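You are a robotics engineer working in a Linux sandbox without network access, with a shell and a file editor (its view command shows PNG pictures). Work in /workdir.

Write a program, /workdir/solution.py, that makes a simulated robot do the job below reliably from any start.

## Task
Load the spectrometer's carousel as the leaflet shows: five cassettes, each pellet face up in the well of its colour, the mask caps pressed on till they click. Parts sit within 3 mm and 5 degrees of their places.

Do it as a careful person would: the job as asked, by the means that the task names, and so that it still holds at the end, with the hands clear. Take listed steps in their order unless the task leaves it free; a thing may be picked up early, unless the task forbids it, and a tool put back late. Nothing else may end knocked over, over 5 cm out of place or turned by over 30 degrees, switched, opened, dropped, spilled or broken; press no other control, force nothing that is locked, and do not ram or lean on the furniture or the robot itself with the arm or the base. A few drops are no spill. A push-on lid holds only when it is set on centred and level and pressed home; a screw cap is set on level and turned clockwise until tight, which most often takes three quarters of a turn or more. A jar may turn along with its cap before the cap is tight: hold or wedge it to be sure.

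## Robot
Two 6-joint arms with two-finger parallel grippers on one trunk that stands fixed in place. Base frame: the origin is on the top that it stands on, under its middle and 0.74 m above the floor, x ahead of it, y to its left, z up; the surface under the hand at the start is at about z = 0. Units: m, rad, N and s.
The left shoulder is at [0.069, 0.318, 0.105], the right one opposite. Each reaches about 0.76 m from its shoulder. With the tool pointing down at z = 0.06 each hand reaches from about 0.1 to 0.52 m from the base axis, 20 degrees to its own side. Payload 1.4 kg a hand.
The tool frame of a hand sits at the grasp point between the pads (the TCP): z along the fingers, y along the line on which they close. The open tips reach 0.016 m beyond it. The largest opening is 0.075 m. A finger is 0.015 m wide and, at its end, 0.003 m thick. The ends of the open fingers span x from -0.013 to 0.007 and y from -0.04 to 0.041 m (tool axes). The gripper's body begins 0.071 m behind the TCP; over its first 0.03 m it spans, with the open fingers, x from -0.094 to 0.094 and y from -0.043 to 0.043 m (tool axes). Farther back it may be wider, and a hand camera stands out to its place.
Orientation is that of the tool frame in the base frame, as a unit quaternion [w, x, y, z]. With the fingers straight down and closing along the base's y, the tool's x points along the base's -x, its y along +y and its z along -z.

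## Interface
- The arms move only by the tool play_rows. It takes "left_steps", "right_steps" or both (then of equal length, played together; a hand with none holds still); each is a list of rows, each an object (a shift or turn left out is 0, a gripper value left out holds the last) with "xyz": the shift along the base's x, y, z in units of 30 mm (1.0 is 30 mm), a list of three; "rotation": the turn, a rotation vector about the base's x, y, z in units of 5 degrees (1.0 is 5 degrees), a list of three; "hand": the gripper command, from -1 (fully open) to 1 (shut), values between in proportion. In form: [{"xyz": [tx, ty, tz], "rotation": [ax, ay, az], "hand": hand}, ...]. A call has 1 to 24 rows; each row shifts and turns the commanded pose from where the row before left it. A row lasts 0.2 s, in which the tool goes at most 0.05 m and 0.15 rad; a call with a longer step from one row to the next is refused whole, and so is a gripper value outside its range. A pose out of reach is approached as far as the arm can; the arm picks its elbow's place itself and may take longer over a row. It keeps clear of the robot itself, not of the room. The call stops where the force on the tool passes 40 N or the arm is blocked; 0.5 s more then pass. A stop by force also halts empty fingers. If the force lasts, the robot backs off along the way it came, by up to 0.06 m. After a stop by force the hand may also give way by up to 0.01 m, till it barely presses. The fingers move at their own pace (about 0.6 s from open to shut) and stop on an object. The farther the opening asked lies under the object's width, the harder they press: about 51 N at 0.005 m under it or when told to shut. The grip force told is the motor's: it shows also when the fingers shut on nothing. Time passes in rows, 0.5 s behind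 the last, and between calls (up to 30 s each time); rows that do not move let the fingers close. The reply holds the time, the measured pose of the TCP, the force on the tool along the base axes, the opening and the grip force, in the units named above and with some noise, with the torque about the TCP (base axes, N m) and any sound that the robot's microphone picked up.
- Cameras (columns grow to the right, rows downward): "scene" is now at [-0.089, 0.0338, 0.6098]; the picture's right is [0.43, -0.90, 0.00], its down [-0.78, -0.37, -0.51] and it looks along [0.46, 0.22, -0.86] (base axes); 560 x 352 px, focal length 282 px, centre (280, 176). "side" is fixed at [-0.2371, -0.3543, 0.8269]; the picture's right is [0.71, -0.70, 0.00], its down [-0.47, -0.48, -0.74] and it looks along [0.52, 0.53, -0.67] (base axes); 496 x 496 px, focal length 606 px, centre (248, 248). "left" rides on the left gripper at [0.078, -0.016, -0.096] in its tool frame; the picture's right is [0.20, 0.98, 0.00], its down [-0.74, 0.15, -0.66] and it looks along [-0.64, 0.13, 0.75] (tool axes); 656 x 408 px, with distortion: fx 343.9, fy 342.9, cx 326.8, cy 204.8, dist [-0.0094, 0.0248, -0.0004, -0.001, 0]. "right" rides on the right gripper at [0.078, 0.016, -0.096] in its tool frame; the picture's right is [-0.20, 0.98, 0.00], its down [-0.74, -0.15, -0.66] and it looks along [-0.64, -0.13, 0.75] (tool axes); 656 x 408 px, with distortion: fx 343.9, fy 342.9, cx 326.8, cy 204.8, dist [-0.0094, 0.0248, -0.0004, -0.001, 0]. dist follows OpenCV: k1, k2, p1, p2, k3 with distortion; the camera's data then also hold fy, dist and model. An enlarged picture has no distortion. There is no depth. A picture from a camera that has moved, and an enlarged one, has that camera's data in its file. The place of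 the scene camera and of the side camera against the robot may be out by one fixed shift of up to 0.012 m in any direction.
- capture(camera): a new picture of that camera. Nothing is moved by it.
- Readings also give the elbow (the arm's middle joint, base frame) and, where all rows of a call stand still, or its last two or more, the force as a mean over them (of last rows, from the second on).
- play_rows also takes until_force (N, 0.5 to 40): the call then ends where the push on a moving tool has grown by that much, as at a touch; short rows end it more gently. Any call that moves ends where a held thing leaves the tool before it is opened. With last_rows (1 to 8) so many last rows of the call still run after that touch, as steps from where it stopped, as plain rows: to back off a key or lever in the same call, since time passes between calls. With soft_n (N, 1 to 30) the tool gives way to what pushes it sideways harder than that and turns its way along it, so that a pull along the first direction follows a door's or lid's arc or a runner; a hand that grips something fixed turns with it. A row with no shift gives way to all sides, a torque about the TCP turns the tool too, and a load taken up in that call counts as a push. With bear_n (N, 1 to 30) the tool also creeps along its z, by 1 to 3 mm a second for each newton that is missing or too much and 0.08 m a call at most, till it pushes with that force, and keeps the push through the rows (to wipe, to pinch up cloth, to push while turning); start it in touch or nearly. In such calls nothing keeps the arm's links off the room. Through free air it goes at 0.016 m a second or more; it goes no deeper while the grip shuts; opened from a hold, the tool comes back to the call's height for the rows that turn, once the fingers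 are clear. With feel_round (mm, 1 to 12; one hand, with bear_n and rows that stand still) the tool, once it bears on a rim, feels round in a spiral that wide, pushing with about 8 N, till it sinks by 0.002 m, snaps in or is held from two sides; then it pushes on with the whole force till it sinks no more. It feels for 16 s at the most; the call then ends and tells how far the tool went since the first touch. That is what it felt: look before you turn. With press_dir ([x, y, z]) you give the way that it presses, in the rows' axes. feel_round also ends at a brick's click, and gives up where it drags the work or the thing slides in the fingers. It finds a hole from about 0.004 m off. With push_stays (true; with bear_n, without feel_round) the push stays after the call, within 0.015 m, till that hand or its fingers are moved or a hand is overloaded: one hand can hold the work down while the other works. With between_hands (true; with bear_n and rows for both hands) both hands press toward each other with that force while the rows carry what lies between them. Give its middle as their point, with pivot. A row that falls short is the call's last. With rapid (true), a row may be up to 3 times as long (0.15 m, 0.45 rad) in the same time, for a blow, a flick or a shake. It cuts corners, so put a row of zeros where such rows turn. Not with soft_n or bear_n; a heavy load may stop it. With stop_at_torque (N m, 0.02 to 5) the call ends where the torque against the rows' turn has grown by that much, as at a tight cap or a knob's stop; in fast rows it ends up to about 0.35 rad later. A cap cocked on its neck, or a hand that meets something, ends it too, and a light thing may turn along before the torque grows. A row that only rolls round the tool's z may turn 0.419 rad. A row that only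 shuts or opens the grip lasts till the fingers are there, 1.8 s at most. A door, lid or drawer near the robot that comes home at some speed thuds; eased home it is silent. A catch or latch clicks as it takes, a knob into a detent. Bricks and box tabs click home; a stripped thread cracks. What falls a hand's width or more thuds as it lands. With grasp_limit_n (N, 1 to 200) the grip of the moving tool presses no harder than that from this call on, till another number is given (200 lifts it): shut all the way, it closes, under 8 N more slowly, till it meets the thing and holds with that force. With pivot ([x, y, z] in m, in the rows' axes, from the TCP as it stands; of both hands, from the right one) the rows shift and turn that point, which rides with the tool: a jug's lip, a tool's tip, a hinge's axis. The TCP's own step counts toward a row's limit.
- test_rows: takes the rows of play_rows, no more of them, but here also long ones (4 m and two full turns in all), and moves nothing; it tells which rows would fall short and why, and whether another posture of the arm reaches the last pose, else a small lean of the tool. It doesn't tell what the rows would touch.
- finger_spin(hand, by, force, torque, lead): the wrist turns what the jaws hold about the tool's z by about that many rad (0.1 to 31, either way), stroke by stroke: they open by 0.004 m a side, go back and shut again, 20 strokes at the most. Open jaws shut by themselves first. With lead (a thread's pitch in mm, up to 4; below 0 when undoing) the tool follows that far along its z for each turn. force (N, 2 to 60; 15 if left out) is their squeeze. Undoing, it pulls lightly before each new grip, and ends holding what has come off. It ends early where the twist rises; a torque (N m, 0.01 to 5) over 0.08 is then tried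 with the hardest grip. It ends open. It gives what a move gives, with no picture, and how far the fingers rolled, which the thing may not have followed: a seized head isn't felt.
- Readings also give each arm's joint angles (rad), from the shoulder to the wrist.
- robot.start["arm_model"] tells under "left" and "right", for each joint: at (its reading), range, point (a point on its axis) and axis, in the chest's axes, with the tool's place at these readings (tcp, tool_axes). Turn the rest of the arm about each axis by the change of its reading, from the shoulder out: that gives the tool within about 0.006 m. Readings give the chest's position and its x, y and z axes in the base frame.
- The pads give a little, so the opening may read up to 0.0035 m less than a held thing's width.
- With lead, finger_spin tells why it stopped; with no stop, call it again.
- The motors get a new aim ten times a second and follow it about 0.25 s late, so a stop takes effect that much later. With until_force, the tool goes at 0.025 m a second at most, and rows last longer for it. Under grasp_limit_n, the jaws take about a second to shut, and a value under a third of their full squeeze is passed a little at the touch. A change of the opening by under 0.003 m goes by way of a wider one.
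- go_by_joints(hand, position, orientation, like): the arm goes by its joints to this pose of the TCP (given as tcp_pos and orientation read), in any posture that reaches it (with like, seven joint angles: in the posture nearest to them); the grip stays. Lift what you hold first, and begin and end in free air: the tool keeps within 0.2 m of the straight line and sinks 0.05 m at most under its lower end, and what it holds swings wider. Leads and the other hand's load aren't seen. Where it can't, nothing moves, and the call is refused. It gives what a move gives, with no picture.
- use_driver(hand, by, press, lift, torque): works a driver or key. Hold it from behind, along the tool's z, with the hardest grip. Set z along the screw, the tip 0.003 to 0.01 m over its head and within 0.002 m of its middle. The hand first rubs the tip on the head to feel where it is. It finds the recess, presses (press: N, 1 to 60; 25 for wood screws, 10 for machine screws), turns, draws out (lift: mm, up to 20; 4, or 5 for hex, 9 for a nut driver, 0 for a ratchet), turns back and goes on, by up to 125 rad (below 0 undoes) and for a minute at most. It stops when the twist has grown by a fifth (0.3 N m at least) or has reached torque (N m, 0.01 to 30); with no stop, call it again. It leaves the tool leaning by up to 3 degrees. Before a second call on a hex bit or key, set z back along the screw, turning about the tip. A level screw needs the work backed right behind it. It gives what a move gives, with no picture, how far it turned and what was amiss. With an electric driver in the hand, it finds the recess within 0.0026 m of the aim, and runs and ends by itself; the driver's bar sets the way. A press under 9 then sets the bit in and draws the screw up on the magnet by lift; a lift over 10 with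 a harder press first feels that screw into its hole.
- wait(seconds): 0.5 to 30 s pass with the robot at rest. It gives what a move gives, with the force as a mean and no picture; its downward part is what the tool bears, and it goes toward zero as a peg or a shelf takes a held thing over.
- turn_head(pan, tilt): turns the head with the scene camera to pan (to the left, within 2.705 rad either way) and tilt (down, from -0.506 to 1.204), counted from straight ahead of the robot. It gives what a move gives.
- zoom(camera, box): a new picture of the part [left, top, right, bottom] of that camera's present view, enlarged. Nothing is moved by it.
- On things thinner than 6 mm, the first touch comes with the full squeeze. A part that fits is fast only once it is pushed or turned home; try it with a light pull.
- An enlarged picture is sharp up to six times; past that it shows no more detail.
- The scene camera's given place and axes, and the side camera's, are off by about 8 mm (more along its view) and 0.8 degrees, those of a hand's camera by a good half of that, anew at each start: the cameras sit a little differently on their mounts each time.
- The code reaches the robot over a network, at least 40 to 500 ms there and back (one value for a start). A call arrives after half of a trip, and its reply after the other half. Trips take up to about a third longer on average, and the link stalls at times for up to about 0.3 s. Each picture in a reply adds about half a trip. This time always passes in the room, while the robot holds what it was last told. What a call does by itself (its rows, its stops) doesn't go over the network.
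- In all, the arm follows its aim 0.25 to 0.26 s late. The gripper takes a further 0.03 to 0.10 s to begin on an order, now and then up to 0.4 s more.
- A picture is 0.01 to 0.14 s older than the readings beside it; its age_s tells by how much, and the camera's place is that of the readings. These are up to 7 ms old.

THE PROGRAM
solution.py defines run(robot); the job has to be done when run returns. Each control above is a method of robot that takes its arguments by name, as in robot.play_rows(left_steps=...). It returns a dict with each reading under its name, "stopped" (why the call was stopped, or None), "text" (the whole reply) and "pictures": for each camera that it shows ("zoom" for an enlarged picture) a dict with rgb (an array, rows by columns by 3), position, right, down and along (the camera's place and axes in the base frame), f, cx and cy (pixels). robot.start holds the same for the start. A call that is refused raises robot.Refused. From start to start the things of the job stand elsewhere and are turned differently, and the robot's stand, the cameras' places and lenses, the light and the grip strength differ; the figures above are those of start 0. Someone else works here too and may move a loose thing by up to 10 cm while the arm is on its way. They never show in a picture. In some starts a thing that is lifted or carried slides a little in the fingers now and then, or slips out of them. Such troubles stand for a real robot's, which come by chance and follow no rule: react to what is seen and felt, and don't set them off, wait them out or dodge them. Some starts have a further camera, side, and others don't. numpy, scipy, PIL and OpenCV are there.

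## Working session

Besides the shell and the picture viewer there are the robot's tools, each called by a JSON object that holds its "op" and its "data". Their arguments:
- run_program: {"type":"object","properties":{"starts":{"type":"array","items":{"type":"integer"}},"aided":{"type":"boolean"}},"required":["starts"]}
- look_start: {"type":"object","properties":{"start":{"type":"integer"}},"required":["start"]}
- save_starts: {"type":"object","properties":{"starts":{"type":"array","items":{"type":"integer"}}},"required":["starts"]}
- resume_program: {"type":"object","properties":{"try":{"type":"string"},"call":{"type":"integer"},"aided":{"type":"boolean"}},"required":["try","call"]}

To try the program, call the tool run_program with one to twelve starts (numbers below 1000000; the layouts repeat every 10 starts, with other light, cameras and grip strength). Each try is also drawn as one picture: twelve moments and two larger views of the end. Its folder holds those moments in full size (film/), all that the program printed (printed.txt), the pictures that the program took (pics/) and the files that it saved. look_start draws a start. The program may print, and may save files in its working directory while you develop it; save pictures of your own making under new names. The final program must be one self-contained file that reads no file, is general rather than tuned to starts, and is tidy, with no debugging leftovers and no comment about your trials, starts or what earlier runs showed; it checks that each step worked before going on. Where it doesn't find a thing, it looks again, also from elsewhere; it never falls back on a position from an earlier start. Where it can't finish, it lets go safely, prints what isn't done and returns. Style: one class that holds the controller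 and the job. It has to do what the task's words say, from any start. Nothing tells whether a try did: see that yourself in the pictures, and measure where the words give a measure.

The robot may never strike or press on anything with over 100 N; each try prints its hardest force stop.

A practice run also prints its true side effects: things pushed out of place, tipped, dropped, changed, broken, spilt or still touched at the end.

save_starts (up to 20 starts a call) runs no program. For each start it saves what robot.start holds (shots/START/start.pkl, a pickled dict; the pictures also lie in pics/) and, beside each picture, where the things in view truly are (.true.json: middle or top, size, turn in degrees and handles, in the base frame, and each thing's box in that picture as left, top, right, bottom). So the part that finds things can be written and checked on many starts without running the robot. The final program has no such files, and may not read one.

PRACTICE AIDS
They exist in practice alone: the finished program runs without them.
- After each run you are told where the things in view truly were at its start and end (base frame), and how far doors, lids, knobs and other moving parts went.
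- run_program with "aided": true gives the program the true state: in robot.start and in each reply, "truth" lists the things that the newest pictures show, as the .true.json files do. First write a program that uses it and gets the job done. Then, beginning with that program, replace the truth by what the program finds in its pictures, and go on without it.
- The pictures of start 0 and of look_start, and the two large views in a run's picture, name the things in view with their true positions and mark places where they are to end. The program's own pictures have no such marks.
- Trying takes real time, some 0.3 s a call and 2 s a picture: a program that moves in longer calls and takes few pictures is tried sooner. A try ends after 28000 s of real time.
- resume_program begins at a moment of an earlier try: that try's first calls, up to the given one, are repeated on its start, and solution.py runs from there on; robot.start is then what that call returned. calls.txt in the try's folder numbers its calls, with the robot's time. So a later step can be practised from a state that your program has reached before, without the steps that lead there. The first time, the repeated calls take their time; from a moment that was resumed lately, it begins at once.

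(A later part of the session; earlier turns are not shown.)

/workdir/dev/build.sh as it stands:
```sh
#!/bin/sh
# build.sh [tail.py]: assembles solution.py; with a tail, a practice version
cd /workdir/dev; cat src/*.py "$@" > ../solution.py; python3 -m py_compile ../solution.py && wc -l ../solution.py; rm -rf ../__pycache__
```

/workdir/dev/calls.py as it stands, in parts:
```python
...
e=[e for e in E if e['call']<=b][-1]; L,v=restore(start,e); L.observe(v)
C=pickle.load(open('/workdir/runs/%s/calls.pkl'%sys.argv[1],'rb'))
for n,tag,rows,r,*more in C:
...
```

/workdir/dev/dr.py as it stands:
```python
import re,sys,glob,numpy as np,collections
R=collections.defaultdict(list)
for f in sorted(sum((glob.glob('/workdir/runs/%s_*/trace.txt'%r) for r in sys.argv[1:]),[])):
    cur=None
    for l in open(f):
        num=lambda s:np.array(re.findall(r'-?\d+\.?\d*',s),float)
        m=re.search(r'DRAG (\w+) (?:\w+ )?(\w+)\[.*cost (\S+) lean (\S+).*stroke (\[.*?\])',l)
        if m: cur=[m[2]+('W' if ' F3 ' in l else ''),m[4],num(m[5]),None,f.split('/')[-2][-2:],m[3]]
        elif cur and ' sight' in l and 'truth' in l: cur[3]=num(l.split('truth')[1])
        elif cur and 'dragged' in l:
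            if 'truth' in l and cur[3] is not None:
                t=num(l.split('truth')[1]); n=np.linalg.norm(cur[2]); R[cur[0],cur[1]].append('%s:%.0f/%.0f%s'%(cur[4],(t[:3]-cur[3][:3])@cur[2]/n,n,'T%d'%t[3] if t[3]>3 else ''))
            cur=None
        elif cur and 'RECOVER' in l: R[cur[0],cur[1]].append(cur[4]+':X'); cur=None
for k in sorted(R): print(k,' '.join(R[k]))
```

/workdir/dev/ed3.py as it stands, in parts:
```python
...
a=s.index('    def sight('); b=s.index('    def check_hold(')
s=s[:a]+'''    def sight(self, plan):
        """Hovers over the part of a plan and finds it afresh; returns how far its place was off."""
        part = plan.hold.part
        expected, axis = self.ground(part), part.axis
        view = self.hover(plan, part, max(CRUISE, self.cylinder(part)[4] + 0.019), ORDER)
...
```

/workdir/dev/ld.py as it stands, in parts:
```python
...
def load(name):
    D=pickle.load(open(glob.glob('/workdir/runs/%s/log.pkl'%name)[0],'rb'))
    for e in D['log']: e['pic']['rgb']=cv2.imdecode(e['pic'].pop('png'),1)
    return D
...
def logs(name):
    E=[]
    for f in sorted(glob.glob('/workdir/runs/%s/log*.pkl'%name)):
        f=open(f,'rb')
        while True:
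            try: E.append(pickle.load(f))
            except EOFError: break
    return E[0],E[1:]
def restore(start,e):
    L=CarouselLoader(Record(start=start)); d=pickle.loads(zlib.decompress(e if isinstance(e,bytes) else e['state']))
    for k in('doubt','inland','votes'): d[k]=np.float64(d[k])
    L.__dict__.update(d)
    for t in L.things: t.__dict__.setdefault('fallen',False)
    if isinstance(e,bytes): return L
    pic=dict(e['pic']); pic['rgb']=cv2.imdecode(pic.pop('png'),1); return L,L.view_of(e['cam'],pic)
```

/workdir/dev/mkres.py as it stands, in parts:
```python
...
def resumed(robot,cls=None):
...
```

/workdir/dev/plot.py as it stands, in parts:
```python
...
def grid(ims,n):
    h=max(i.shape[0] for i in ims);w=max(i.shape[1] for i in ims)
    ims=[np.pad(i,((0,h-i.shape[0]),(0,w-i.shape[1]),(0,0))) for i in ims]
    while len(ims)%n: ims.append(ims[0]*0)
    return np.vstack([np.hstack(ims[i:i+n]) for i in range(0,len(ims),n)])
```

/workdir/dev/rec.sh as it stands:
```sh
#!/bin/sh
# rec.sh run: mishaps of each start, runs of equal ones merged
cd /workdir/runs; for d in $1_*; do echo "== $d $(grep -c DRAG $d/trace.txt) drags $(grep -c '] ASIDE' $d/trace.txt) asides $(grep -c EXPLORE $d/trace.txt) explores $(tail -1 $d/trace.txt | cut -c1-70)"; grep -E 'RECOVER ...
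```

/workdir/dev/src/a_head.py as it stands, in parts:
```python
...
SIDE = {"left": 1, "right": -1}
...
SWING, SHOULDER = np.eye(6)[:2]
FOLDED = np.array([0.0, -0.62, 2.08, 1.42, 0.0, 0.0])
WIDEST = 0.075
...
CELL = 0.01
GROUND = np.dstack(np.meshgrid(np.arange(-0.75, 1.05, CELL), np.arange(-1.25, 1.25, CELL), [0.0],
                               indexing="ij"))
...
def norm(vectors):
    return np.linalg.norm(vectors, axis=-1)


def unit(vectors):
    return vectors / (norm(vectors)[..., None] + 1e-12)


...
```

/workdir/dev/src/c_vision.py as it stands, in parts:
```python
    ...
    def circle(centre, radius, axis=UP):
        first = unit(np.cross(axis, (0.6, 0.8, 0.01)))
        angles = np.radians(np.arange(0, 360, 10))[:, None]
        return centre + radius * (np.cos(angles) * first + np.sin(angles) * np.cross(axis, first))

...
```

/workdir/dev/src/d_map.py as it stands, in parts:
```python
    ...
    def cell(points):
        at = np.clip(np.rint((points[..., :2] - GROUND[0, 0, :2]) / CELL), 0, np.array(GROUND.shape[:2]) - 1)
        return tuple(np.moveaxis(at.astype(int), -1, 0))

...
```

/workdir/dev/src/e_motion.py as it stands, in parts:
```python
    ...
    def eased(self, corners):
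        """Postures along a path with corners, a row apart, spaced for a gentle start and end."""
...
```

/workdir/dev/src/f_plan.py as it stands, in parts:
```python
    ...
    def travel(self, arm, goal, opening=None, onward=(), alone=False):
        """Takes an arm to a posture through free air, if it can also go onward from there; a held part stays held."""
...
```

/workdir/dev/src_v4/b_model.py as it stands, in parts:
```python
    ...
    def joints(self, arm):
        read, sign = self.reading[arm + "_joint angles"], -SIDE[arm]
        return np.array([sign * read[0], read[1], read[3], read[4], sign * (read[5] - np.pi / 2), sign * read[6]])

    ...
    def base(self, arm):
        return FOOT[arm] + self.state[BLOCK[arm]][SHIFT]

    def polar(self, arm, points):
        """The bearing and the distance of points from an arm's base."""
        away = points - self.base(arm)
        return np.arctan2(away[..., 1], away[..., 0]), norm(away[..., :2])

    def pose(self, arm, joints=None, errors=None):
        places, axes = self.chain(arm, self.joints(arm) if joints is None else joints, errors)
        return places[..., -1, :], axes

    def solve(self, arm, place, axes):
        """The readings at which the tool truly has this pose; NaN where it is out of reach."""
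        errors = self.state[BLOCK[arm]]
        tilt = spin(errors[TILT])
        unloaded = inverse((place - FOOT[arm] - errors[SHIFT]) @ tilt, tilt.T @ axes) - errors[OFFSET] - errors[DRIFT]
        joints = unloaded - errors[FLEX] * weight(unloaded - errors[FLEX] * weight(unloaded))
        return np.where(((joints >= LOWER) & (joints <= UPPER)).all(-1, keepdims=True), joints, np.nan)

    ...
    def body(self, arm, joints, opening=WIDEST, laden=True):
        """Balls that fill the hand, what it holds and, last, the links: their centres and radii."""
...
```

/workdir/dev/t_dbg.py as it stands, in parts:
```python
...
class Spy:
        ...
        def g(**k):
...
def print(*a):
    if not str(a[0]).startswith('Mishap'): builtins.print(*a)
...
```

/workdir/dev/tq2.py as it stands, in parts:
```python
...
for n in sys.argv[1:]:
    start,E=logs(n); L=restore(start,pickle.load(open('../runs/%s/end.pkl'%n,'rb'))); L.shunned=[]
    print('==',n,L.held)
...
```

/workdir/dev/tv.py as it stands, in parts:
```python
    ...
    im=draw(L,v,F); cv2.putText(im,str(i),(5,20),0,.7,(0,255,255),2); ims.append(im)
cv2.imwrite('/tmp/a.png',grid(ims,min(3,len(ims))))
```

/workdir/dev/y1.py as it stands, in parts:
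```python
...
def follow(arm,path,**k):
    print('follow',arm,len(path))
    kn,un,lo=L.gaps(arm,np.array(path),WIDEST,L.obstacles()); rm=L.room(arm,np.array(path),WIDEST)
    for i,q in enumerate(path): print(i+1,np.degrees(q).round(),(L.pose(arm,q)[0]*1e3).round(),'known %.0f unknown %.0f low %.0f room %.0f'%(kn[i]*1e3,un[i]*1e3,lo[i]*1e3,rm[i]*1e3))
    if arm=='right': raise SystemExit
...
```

```bash
cd /workdir/dev; ./rec.sh 037 100 12; python3 dr.py 037; for d in ../runs/037_*; do echo $d $(grep -c "heard: snap" $d/trace.txt) snaps $(grep -c "before press" $d/trace.txt) presses $(grep "seated.*snap False" -B1 $d/trace.txt | grep -c "before press"); done
```

```text
== 037_start46 3 drags 15 asides 6 explores [810 v124] END stacks [4, 4, 4, 4, 4] real 1947 sim 1441
  [431v79] left hand would fall short: row 19 (row 19: the arm would meet the robot's body; short by 0.006 m an 
  [449v80] left hand would fall short: row 8 (row 8: the arm would meet the robot's body; short by 0.012 m and  
  [544v92] left hand would fall short: row 12 (row 12: the arm would meet the robot's body; short by 0.004 m an 
  [709v113] a cap isn't where it was 
  [748v117] left hand would fall short: row 24 (row 24: the arm would meet the robot's body; short by 0.02 m and 
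== 037_start61 9 drags 12 asides 4 explores [865 v113] END stacks [4, 4, 4, 4, 4] real 2122 sim 1602
  [422v66] a support isn't where it was 
  [622v87] left hand would fall short: row 24 (row 24: the arm would meet the robot's body; short by 0.006 m an 
  [629v87] left hand would fall short: row 24 (row 24: the arm would meet the robot's body; short by 0.007 m an 
  [754v101] a cap isn't where it was 
== 037_start62 9 drags 12 asides 0 explores [883 v107] END stacks [4, 4, 4, 4, 4] real 2089 sim 1558
  [451v64] a support isn't where it was 
== 037_start64 3 drags 8 asides 0 explores [774 v94] END stacks [4, 4, 4, 4, 4] real 1811 sim 1420
  [570v79] the hand doesn't come to rest at a cap x3
  [624v81] right hand would fall short: row 7, 8, 9 (row 7: the arm would meet the other arm; short by 0.007 m  
  [630v81] the left arm stopped: it fell short 
  [636v81] right hand would fall short: row 8, 9, 10 (row 8: the arm would meet the other arm; short by 0.012 m 
== 037_start66 3 drags 16 asides 4 explores [821 v119] END stacks [4, 4, 4, 4, 4] real 1888 sim 1421
  [429v67] left hand would fall short: row 12 (row 12: the arm would meet the robot's body; short by 0.053 m an 
  [529v80] the left arm stopped: it fell short 
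  [611v92] the cap in the fingers isn't recognised x3
  [734v109] !! stopped in row 9 (right hand): the held thing left the tool; the commanded pose is now the measur 
  [736v109] the right arm stopped: stopped in row 9 (right hand): the held thing left the tool; the commanded po 
== 037_start70 0 drags 0 asides 0 explores [548 v77] END stacks [4, 4, 4, 4, 4] real 1419 sim 1102
  [89v22] a body isn't where it was 
== 037_start73 0 drags 4 asides 1 explores [571 v84] END stacks [4, 4, 4, 4, 4] real 1475 sim 1060
== 037_start75 5 drags 6 asides 0 explores [734 v95] END stacks [4, 4, 4, 4, 4] real 1874 sim 1500
  [141v28] the right arm stopped: it fell short 
  [156v28] right hand would fall short: row 15 (row 15: the arm would meet the other arm; short by 0.016 m and  
== 037_start77 3 drags 4 asides 0 explores [637 v84] END stacks [4, 4, 4, 4, 4] real 1643 sim 1242
== 037_start78 2 drags 4 asides 6 explores [732 v104] END stacks [4, 4, 4, 4, 4] real 1730 sim 1289
  [71v19] a body lies otherwise than it seemed 
  [133v26] !! stopped in row 10 (left hand): the held thing left the tool; the commanded pose is now the measur 
  [135v26] the left arm stopped: stopped in row 10 (left hand): the held thing left the tool; the commanded pos 
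('body', '1.25') 61:34/40
('body', '1.35') 61:37/40
('bodyW', '0.95') 46:38/40 61:38/40 62:38/40 64:39/40 64:28/31 66:40/40 77:38/40 78:40/40
('bodyW', '1.00') 78:38/40
('bodyW', '1.05') 46:39/40 62:40/40 66:39/40 77:41/40
('bodyW', '1.10') 61:40/40 64:38/40
('bodyW', '1.15') 77:39/40
('pellet', '0.60') 46:36/40 66:39/40
('pelletW', '0.95') 75:40/40
('pelletW', '1.05') 75:40/40
('support', '0.95') 62:38/40T90
('support', '1.05') 61:43/40T90
('support', '1.15') 62:31/40T90
('support', '1.25') 61:X 61:36/40T90
('support', '1.30') 62:X 62:22/40T90
('support', '1.35') 62:31/40T89
('support', '1.40') 61:13/40T90 61:40/40T90 62:17/40T90
('supportW', '1.05') 62:41/40
../runs/037_start46 5 snaps 5 presses 0
../runs/037_start61 5 snaps 5 presses 0
../runs/037_start62 5 snaps 5 presses 0
../runs/037_start64 5 snaps 5 presses 0
../runs/037_start66 5 snaps 5 presses 0
../runs/037_start70 5 snaps 5 presses 0
../runs/037_start73 5 snaps 5 presses 0
../runs/037_start75 5 snaps 5 presses 0
../runs/037_start77 5 snaps 5 presses 0
../runs/037_start78 5 snaps 5 presses 0
```

View /workdir/runs/037_start64/film.png

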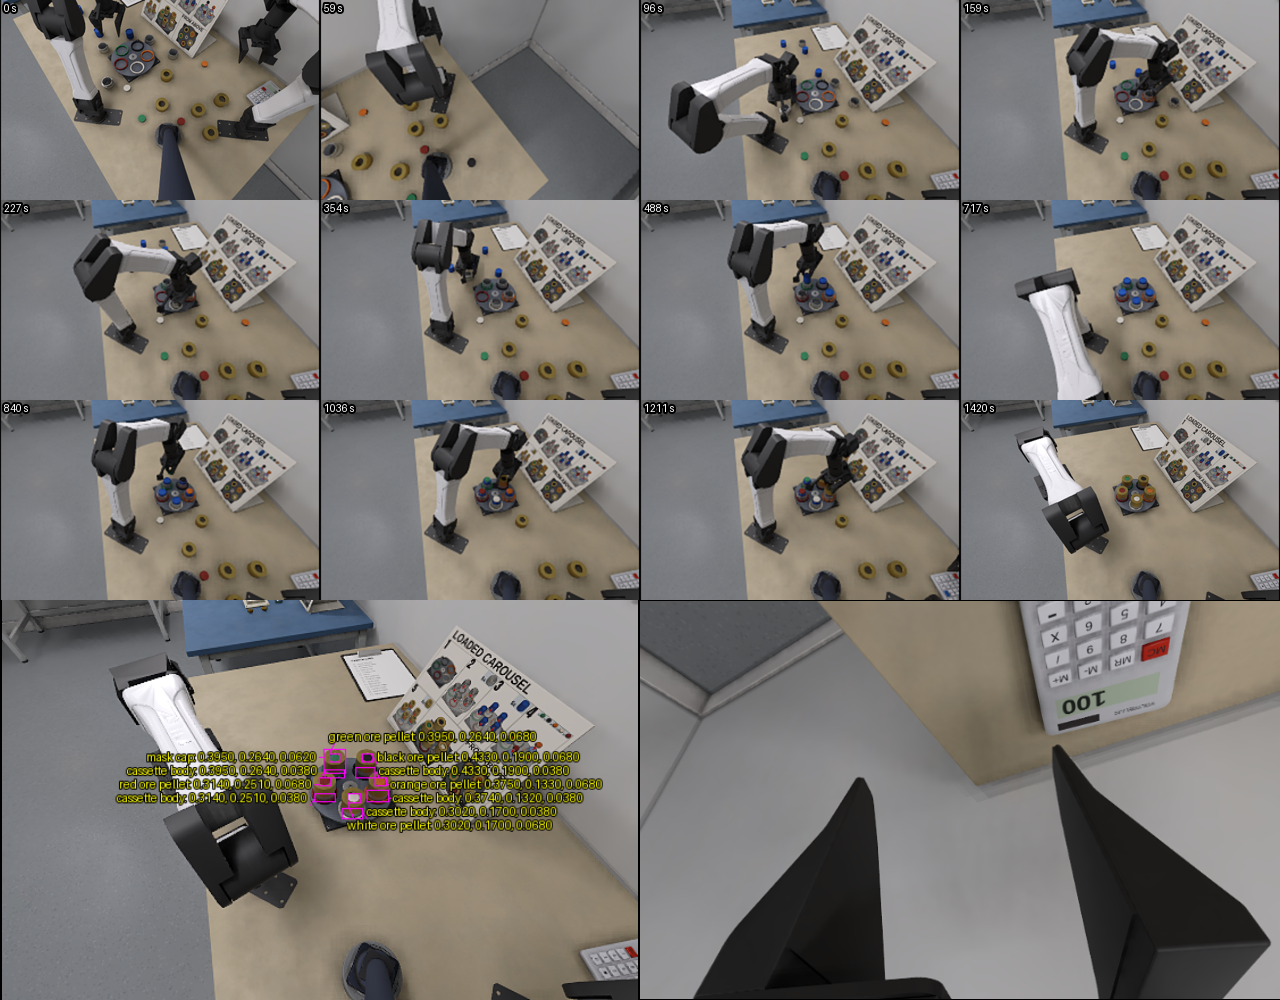

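```bash
cd /workdir/dev; export OMP_NUM_THREADS=1 OPENBLAS_NUM_THREADS=1; cat > wl.py <<'E'
"""wl.py runs: map of bare table with the arms' balls at the end of all calls"""
from ld import *
ims=[]
for d in sorted(sum((glob.glob('/workdir/runs/%s'%r) for r in sys.argv[1:]),[])):
    start=pickle.load(open(d+'/log.pkl','rb')); L=restore(start,pickle.load(open(d+'/end.pkl','rb')))
    k=3; im=np.zeros(L.bare.shape+(3,),np.uint8)+60; im[L.bare]=(120,170,200); im[L.votes<0]=(30,30,90); im[L.bare]=(120,170,200)
    im=cv2.resize(im,None,fx=k,fy=k,interpolation=cv2.INTER_NEAREST); worst=(1,None)
    for n,tag,rows,r in pickle.load(open(d+'/calls.pkl','rb')):
        L.reading=r
        for arm in SIDE:
            c,rad=L.body(arm,L.joints(arm)); gap=-L.inland[L.cell(c)]-rad
            for p,R in zip(c[gap<0.0],rad[gap<0.0]):
                if p[2]>.1: cv2.circle(im,(int((p[1]+1.25)*100*k),int((p[0]+.75)*100*k)),int(R*100*k),(0,255,0) if arm=='left' else (255,100,255),1)
    for arm in SIDE:
        p=L.base(arm); cv2.circle(im,(int((p[1]+1.25)*100*k),int((p[0]+.75)*100*k)),8,(255,255,255),-1)
    im=np.ascontiguousarray(im[::-1,::-1][:,60:-100]); cv2.putText(im,os.path.basename(d),(5,20),0,.7,(0,255,255),2); ims.append(im)
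cv2.imwrite('/tmp/a.png',grid(ims,4))
E
python3 wl.py '037_*' '032_start49'
```

```text
(no output)
```

View /tmp/a.png

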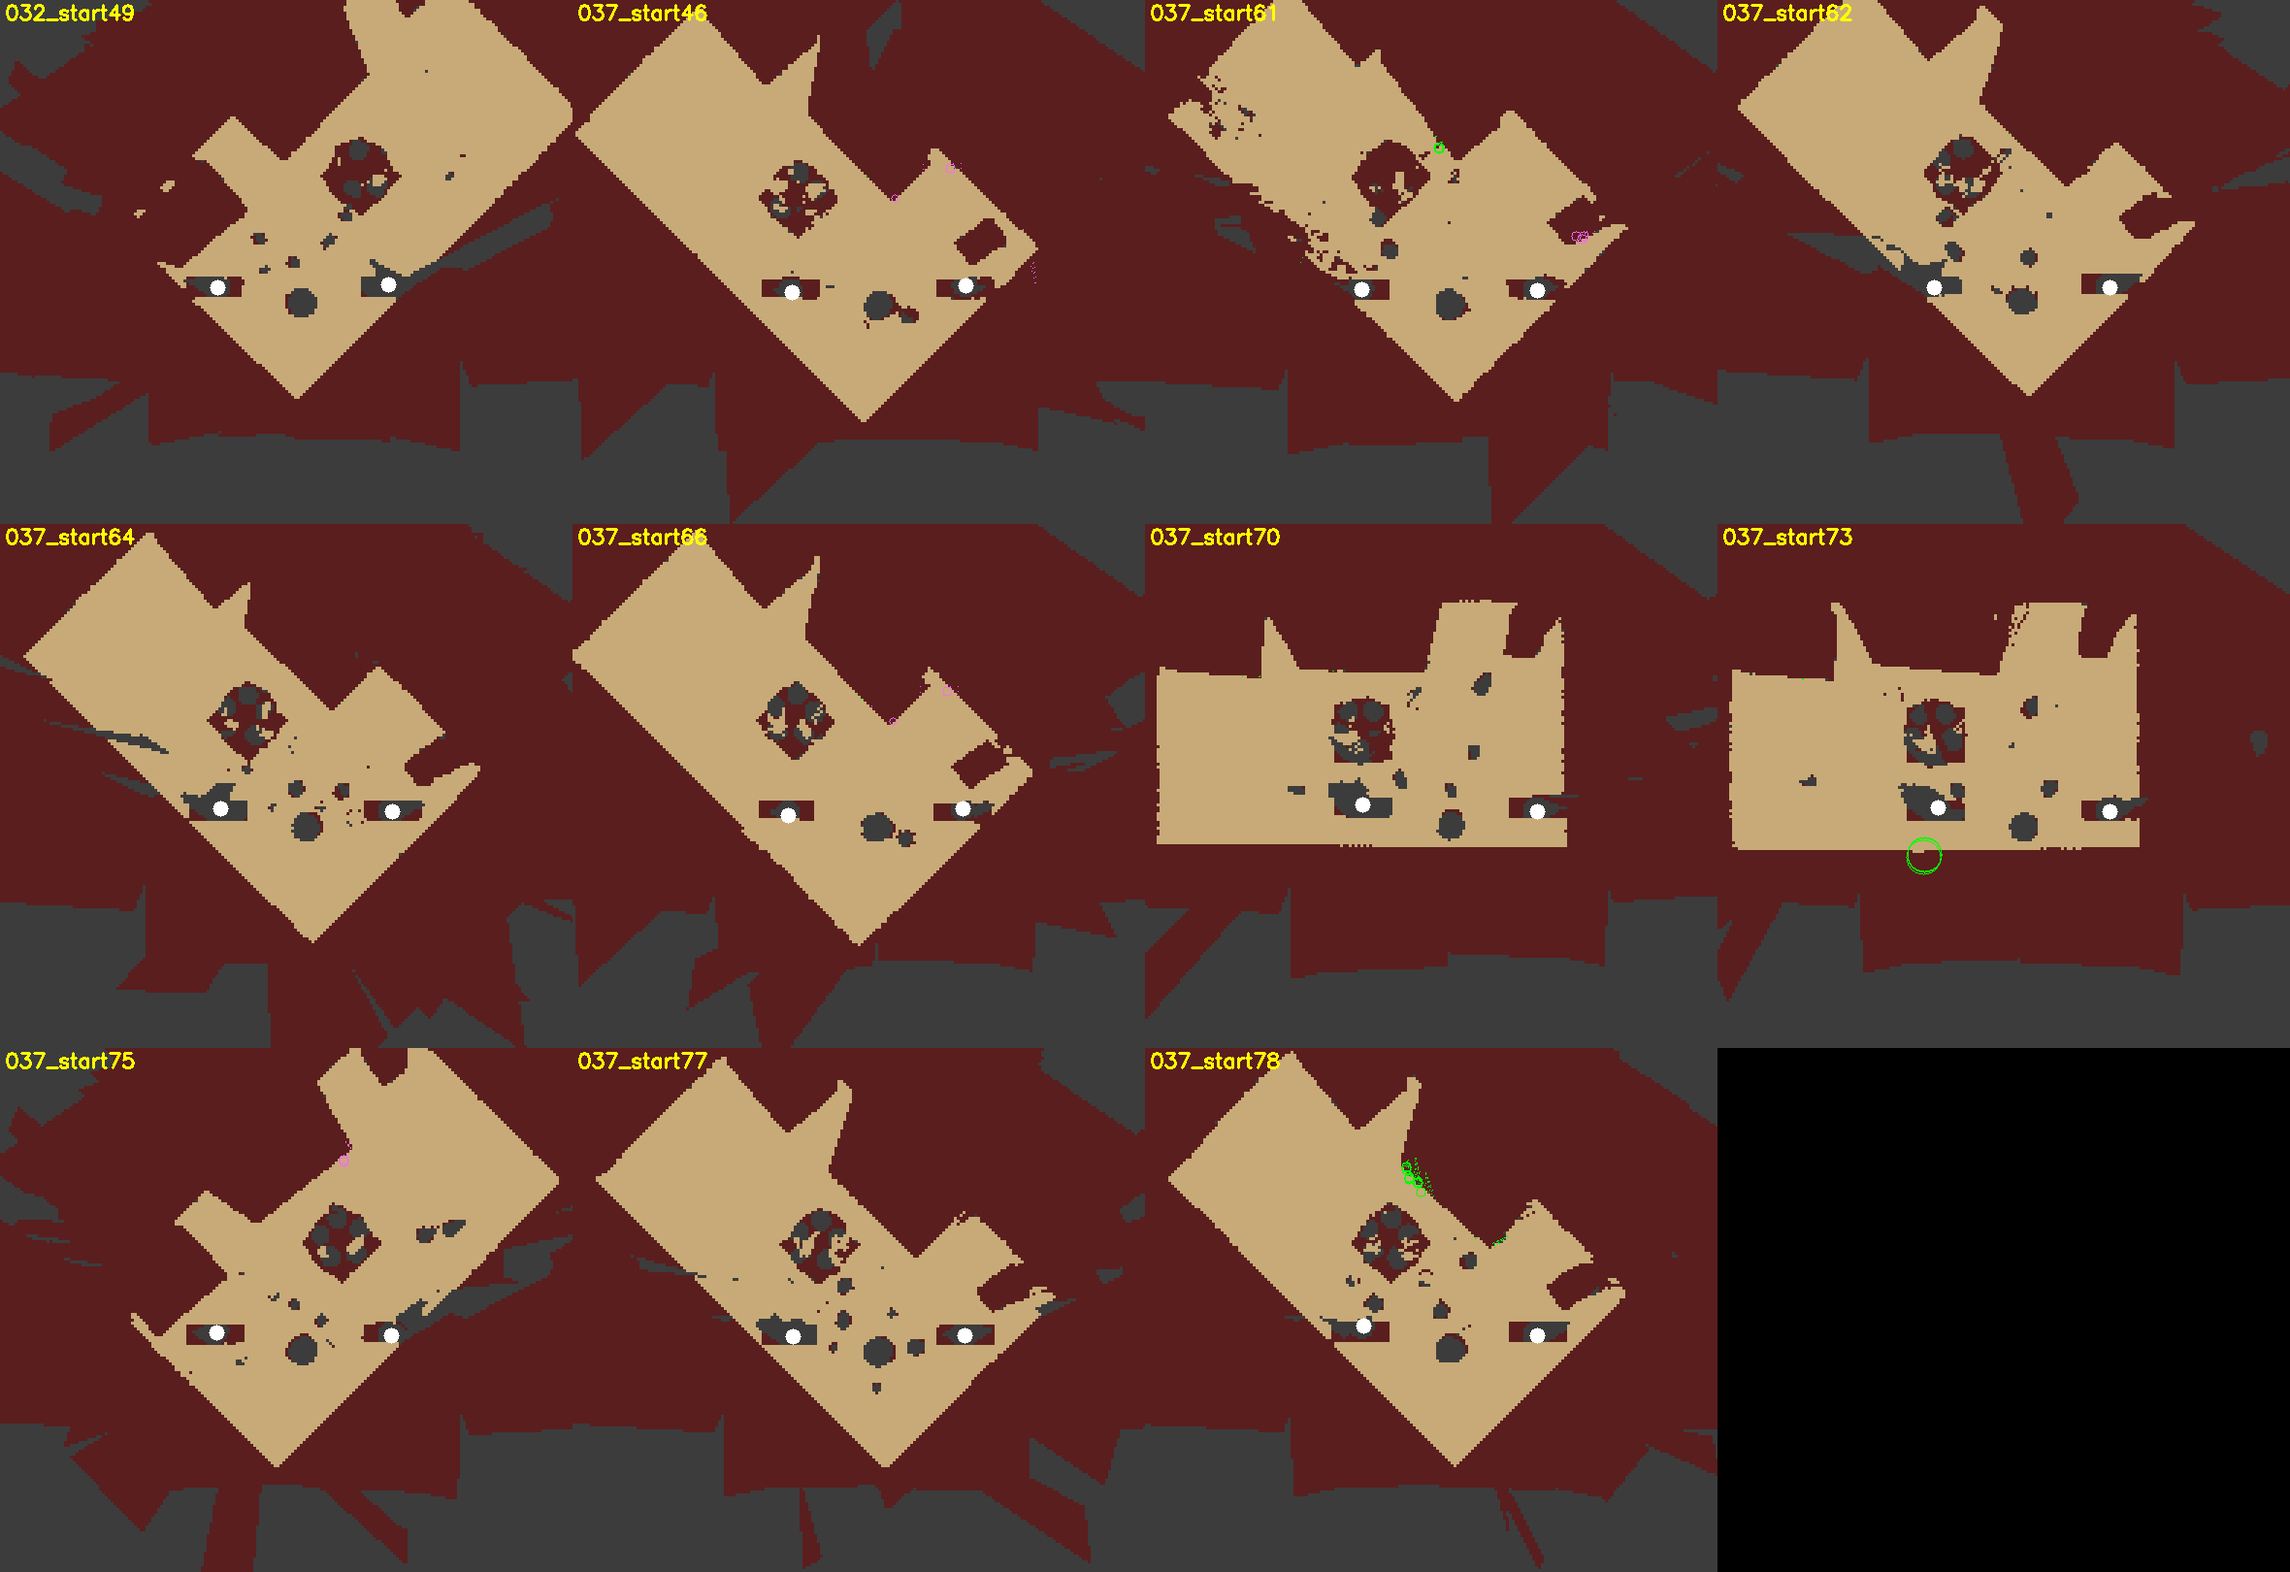

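```bash
cd /workdir/dev; export OMP_NUM_THREADS=1 OPENBLAS_NUM_THREADS=1; cat > y3.py <<'E'
from ld import *
def hull(L): return cv2.convexHull(cv2.findNonZero(np.uint8(L.bare)))[:,0,::-1]*CELL+GROUND[0,0,:2]
def wall(L):
    H=hull(L); A,B=H,np.roll(H,-1,0); n=unit(np.c_[(B-A)[:,1],-(B-A)[:,0]]); n*=np.sign(((A-H.mean(0))*n).sum(1))[:,None]
    ang=np.radians(np.arange(-60,61,.5)); N=np.c_[np.cos(ang),np.sin(ang)]; w=(H@N.T).max(0)-(H@N.T).min(0); k=w.argmin(); return N[k],(H@N[k]).max(),w[k]
start,E=logs('036_start46'); L=restore(start,E[-1])[0]; n,d,w=wall(L); print(n*100,d,w,'base to edge',d-L.base('right')[:2]@n)
L2=restore(start,E[20])[0]
for q in ([-33,-17,114,79,-1,-38],[-40,-17,116,79,-2,-41],[-43,-18,117,79,-2,-43],np.degrees(L2.shunned[1][1]),np.degrees(FOLDED)+[-45,0,0,0,0,0]):
    c,r=L2.body('right',np.radians(q)); g=d-c[:,:2]@n-r; k=g.argmin(); print(q,'gap %.0f'%(g[k]*1e3),k-len(c),c[k]*1e3,'env',(L2.polar('right',c)[1]+r).max())
for dd in sorted(glob.glob('/workdir/runs/03[27]_*')):
    start=pickle.load(open(dd+'/log.pkl','rb')); L=restore(start,pickle.load(open(dd+'/end.pkl','rb'))); n,d,w=wall(L); best=(1,)
    for m,tag,rows,r in pickle.load(open(dd+'/calls.pkl','rb')):
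        L.reading=r
        for arm in SIDE:
            c,rad=L.body(arm,L.joints(arm)); best=min(best,((d-c[:,:2]@n-rad).min(),m,tag,arm))
    print(dd[-11:],'w %.2f'%w,'base %.0f'%(1e3*min(d-L.base(a)[:2]@n for a in SIDE)),'%.0f'%(best[0]*1e3),best[1:])
E
python3 y3.py
```

```text
[ 70.7 -70.7] 0.5303300858899107 0.8485281374238571 base to edge 0.26727055529198585
[-33, -17, 114, 79, -1, -38] gap -8 -32 [ 292.8 -469.1  208.4] env 0.27863810339698925
[-40, -17, 116, 79, -2, -41] gap -7 -32 [ 271.4 -487.8  196.2] env 0.27387015173128304
[-43, -18, 117, 79, -2, -43] gap -3 -32 [ 260.5 -493.4  194.7] env 0.2698062142876244
[-43.3 -17.6 116.7  78.8  -2.  -43.3] gap -5 -32 [ 261.2 -495.6  195.1] env 0.2717948276940403
[-45.  -35.5 119.2  81.4   0.    0. ] gap 74 -90 [ 249.1 -396.5  240. ] env 0.2048321553939769
032_start40 w 0.84 base 693 212 (515, 'pick', 'left')
032_start41 w 0.85 base 374 19 (5, '', 'right')
032_start42 w 0.86 base 375 85 (5, '', 'right')
032_start43 w 0.85 base 702 224 (538, 'pick', 'left')
032_start44 w 0.84 base 318 30 (5, '', 'right')
032_start45 w 0.85 base 372 159 (342, 'drag', 'left')
032_start46 w 0.85 base 266 -17 (5, '', 'right')
032_start47 w 0.84 base 320 33 (5, '', 'right')
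032_start48 w 0.84 base 311 21 (5, '', 'right')
032_start49 w 0.84 base 375 159 (678, 'insert', 'left')
032_start51 w 0.85 base 386 29 (5, '', 'right')
032_start56 w 1.06 base 276 -7 (5, '', 'right')
037_start46 w 0.85 base 268 -17 (5, '', 'right')
037_start61 w 0.85 base 374 22 (5, '', 'right')
037_start62 w 0.85 base 375 85 (5, '', 'right')
037_start64 w 0.84 base 325 36 (5, '', 'right')
037_start66 w 0.86 base 266 -19 (5, '', 'right')
037_start70 w 0.84 base 694 215 (517, 'pick', 'left')
037_start73 w 0.85 base 695 216 (502, 'pick', 'left')
037_start75 w 0.84 base 364 153 (440, 'pick', 'left')
037_start77 w 0.84 base 325 36 (5, '', 'right')
037_start78 w 0.84 base 325 36 (5, '', 'right')
```

```bash
cd /workdir/dev; cat mkres.py; cat t_x.py; sed -n 55,70p ../runs/037_start46/calls.txt | cut -c1-120; grep -n "" ../runs/037_start46/trace.txt | sed -n 17,34p | cut -c1-150; cp -r src src_v5
```

```text
"""mkres.py run view: writes t_state.py with the program's state before that view; prints the call to resume at"""
from ld import *
import base64
start,E=logs(sys.argv[1]); e=E[int(sys.argv[2])-1]
st={k:v for k,v in start.items() if k not in('truth','pictures')}; st['pictures']={c:{k:(v.shape if k=='rgb' else v) for k,v in p.items()} for c,p in start['pictures'].items()}
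open('t_state.py','w').write('''
import base64
def resumed(robot,cls=None):
    start=pickle.loads(zlib.decompress(base64.b85decode(%r))); now=robot.start
    for p in start['pictures'].values(): p['rgb']=np.zeros(p['rgb'],np.uint8)
    start['truth']=now.get('truth')
    class R:
        Refused=robot.Refused
        def __getattr__(s,n): return getattr(robot,n)
    r=R(); r.start=start; L=(cls or Debug)(r); d=pickle.loads(zlib.decompress(base64.b85decode(%r)))
    for k in('doubt','inland','votes'): d[k]=np.float64(d[k])
    for k in('views','t0'): d.pop(k)
    L.__dict__.update(d); L.reading={**L.reading,**now}; return L
'''%(base64.b85encode(zlib.compress(pickle.dumps(st))).decode(),base64.b85encode(e['state']).decode()))
print('call',e['call'],e['tag'])
def truth(L,name): t=[t for t in L.robot.truth if name in t['name']][0]; return np.r_[np.array(t['centre'])*1e3,t['tilt']]
def one(L,part,force,lean,roll,behind,length,n=5,head=0):
    plan=L.plan_drag('right',part,L.around(part)); arm='right'; b=L.polar(arm,L.foot(part))[0]; way=-turn(2,b)[:,0]
    axes=attitude(b+head,lean,roll); q=L.solve(arm,L.top(part)-behind*way-axes@PAD,axes)
    if not np.isfinite(q).all(): return print('no pose',force,lean,roll)
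    plan.joints=q; L.sight(plan); tip=L.top(part)-behind*way
    path=L.solve(arm,tip-axes@PAD+np.linspace(0,length,n)[:,None]*way,np.tile(axes,(n,1,1)))
    L.lower(arm,path[0],.01); place,axes=L.pose(arm,L.raised(arm,path[0],.01)[0]); L.settle(arm,PAD,place+axes@PAD,.002)
    t0=truth(L,'orange'); f0=L.foot(part)
    try: L.follow(arm,[*L.raised(arm,path[0],[.006,.003]),*path],push=-force*UP)
    finally:
        pl,ax=L.pose(arm); print(force,lean,roll,behind,length,n,'at',t0,'tip',(pl+ax@PAD-f0)*1e3,'F',L.reading[arm+'_ft_force'],'moved',truth(L,'orange')-t0)
        L.set_down(part,f0+np.r_[(truth(L,'orange')-t0)[:2],0]/1e3,.005)
    L.rise(arm)
def run(robot):
    L=resumed(robot)
    try:
        part=[p for p in L.loose('pellet') if p.colour=='orange'][0]
        for v in VAR: L.attempt(one,L,part,*v)
    except Exception: print(traceback.format_exc()[-900:])
VAR=[(3,1.05,1.57,.02,.012),(6,1.05,1.57,.02,.012),(3,1.15,1.57,.02,.012),(3,1.25,1.57,.02,.012),(3,.9,1.57,.02,.012),(3,1.05,1.57,.026,.012),(3,1.05,1.57,.016,.012),(3,.7,1.57,.019,.012)]
55 101.8 s test_rows
56 105.4 s play_rows
57 105.6 s capture
58 106.8 s test_rows
59 109.9 s play_rows
60 110.1 s capture
61 111.5 s test_rows
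62 115.8 s play_rows
63 116.1 s capture
64 117.6 s test_rows
65 123.1 s play_rows
66 123.3 s capture
67 124.9 s test_rows
68 128.6 s play_rows
69 128.8 s capture
70 130.2 s test_rows
17:[45 v15]   base [-17.2  -3.9  -1.2] off [ 0.1 -0.3  0.2 -2.8 -0.2 -0.2] mount [-2.1  0.1 -2.9]
18:[45 v15] EXPLORE ['pellet']
19:[48 v16]   look left seen 7 new ['black pellet[111.9 349.3]'] lost [] missing ['pellet']
20:[48 v16] EXPLORE ['pellet']
21:[48 v16] CALIBRATE right
22:[54 v17]   look right seen 16 new [] lost [] missing ['pellet']
23:[57 v18]   look right seen 13 new [] lost [] missing ['pellet']
24:[60 v19]   look right seen 10 new [] lost [] missing ['pellet']
25:[63 v20]   look right seen 13 new [] lost [] missing ['pellet']
26:[63 v20]   base [ 7.9 -4.1 -1.4] off [0.5 0.4 0.3 2.7 1.4 0.1] mount [ 0.8 -3.9 -0.1]
27:[66 v21]   look right seen 0 new [] lost [] missing ['pellet']
28:[66 v21] EXPLORE ['pellet']
29:[69 v22]   look right seen 1 new [] lost [] missing ['pellet']
30:[69 v22] EXPLORE ['pellet']
31:[72 v23]   look right seen 0 new [] lost [] missing ['pellet']
32:[72 v23] EXPLORE ['pellet']
33:[78 v24]   look left seen 1 new [] lost [] missing ['pellet']
34:[78 v24] EXPLORE ['pellet']
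```

```bash
cd /workdir/dev; export OMP_NUM_THREADS=1 OPENBLAS_NUM_THREADS=1; python3 mkres.py 037_start46 20; cat > t_x.py <<'E'
def run(robot):
    L=resumed(robot); n,d=np.array([.707,-.707]),.5303; arm='right'
    def show(t):
        c,r=L.body(arm,L.joints(arm)); g=d-c[:,:2]@n-r; print(t,np.degrees(L.joints(arm)),'gap %.0f'%(g.min()*1e3),g.argmin()-len(c),'F',L.reading[arm+'_ft_force'])
    try:
        goal=np.radians([-43.3,-17.6,116.7,78.8,-2,-43.3])
        try: L.travel(arm,goal,WIDEST)
        except RuntimeError as e: print(e)
        show('there')
        L.follow(arm,L.eased([L.joints(arm),goal-.15*SHOULDER])); L.follow(arm,L.eased([L.joints(arm),goal]))
        p,ax=L.pose(arm,goal)
        for k in range(1,16):
            q=L.solve(arm,p+np.r_[n,0]*.004*k,ax); L.follow(arm,[q]); show(k*4)
            if norm(np.array(L.reading[arm+'_ft_force']))>12 or abs(L.joints(arm)-q).max()>.03: break
    except Exception: print(traceback.format_exc()[-900:])
E
./build.sh t_dbg.py t_state.py t_x.py
```

```text
call 63 cal
1955 ../solution.py
```

{"op": "resume_program", "data": {"try": "037_start46", "call": 63, "aided": true}}

```text
start 46: the program ran to its end; ended at 129 s after 7 calls; force stops 0; side effects: none; picture: runs/038_start46/film.png
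truly, at the start (base frame, m): cassette body middle [0.273, 0.176, 0.016], turned -175.0 degrees; pellet support middle [0.442, 0.566, 0.02], turned -66.0 degrees; red ore pellet middle [0.074, 0.163, 0.006], turned 74.0 degrees; cassette body middle [0.28, 0.402, 0.016], turned 62.0 degrees; pellet support middle [0.575, 0.374, 0.02], turned 90.0 degrees; white ore pellet middle [0.242, -0.14, 0.006], turned -152.0 degrees; cassette body middle [0.442, 0.401, 0.016], turned -156.0 degrees; pellet support middle [0.674, 0.576, 0.02], turned 82.0 degrees; orange ore pellet middle [0.434, 0.145, 0.006], turned -119.0 degrees; cassette body middle [0.634, 0.678, 0.016], turned -78.0 degrees; pellet support middle [0.675, 0.379, 0.02], turned -158.0 degrees; black ore pellet middle [0.117, 0.352, 0.006], turned 141.0 degrees; cassette body middle [0.499, 0.228, 0.016], turned -15.0 degrees; pellet support middle [0.629, 0.491, 0.02], turned 38.0 degrees; green ore pellet middle [0.166, 0.136, 0.006], turned -70.0 degrees; mask cap middle [-0.035, -0.105, 0.015], turned 86.0 degrees
truly, at the end (base frame, m): cassette body middle [0.273, 0.176, 0.016], turned -175.0 degrees; pellet support middle [0.442, 0.566, 0.02], turned -66.0 degrees; red ore pellet middle [0.074, 0.163, 0.006], turned 74.0 degrees; cassette body middle [0.28, 0.402, 0.016], turned 62.0 degrees; pellet support middle [0.575, 0.374, 0.02], turned 90.0 degrees; white ore pellet middle [0.242, -0.14, 0.006], turned -152.0 degrees; cassette body middle [0.442, 0.401, 0.016], turned -156.0 degrees; pellet support middle [0.674, 0.576, 0.02], turned 82.0 degrees; orange ore pellet middle [0.434, 0.145, 0.006], turned -119.0 degrees; cassette body middle [0.634, 0.678, 0.016], turned -78.0 degrees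; pellet support middle [0.675, 0.379, 0.02], turned -158.0 degrees; black ore pellet middle [0.117, 0.352, 0.006], turned 141.0 degrees; cassette body middle [0.499, 0.228, 0.016], turned -15.0 degrees; pellet support middle [0.629, 0.491, 0.02], turned 38.0 degrees; green ore pellet middle [0.166, 0.136, 0.006], turned -70.0 degrees; mask cap middle [-0.035, -0.105, 0.015], turned 86.0 degrees
there [-43.5 -17.4 117.1  78.5  -1.9 -43.3] gap -4 -32 F [-0.2, 2.1, -0.3]
4 [-43.3 -16.6 116.4  78.4  -1.9 -43.3] gap -7 -32 F [0.3, -0.4, 0.4]
8 [-43.3 -16.5 116.2  78.6  -1.9 -43.2] gap -7 -32 F [-2.6, 2.1, -3.7]
12 [-43.3 -16.2 115.8  79.8  -2.2 -43.6] gap -5 -32 F [-3.9, 4.3, -1.9]
```

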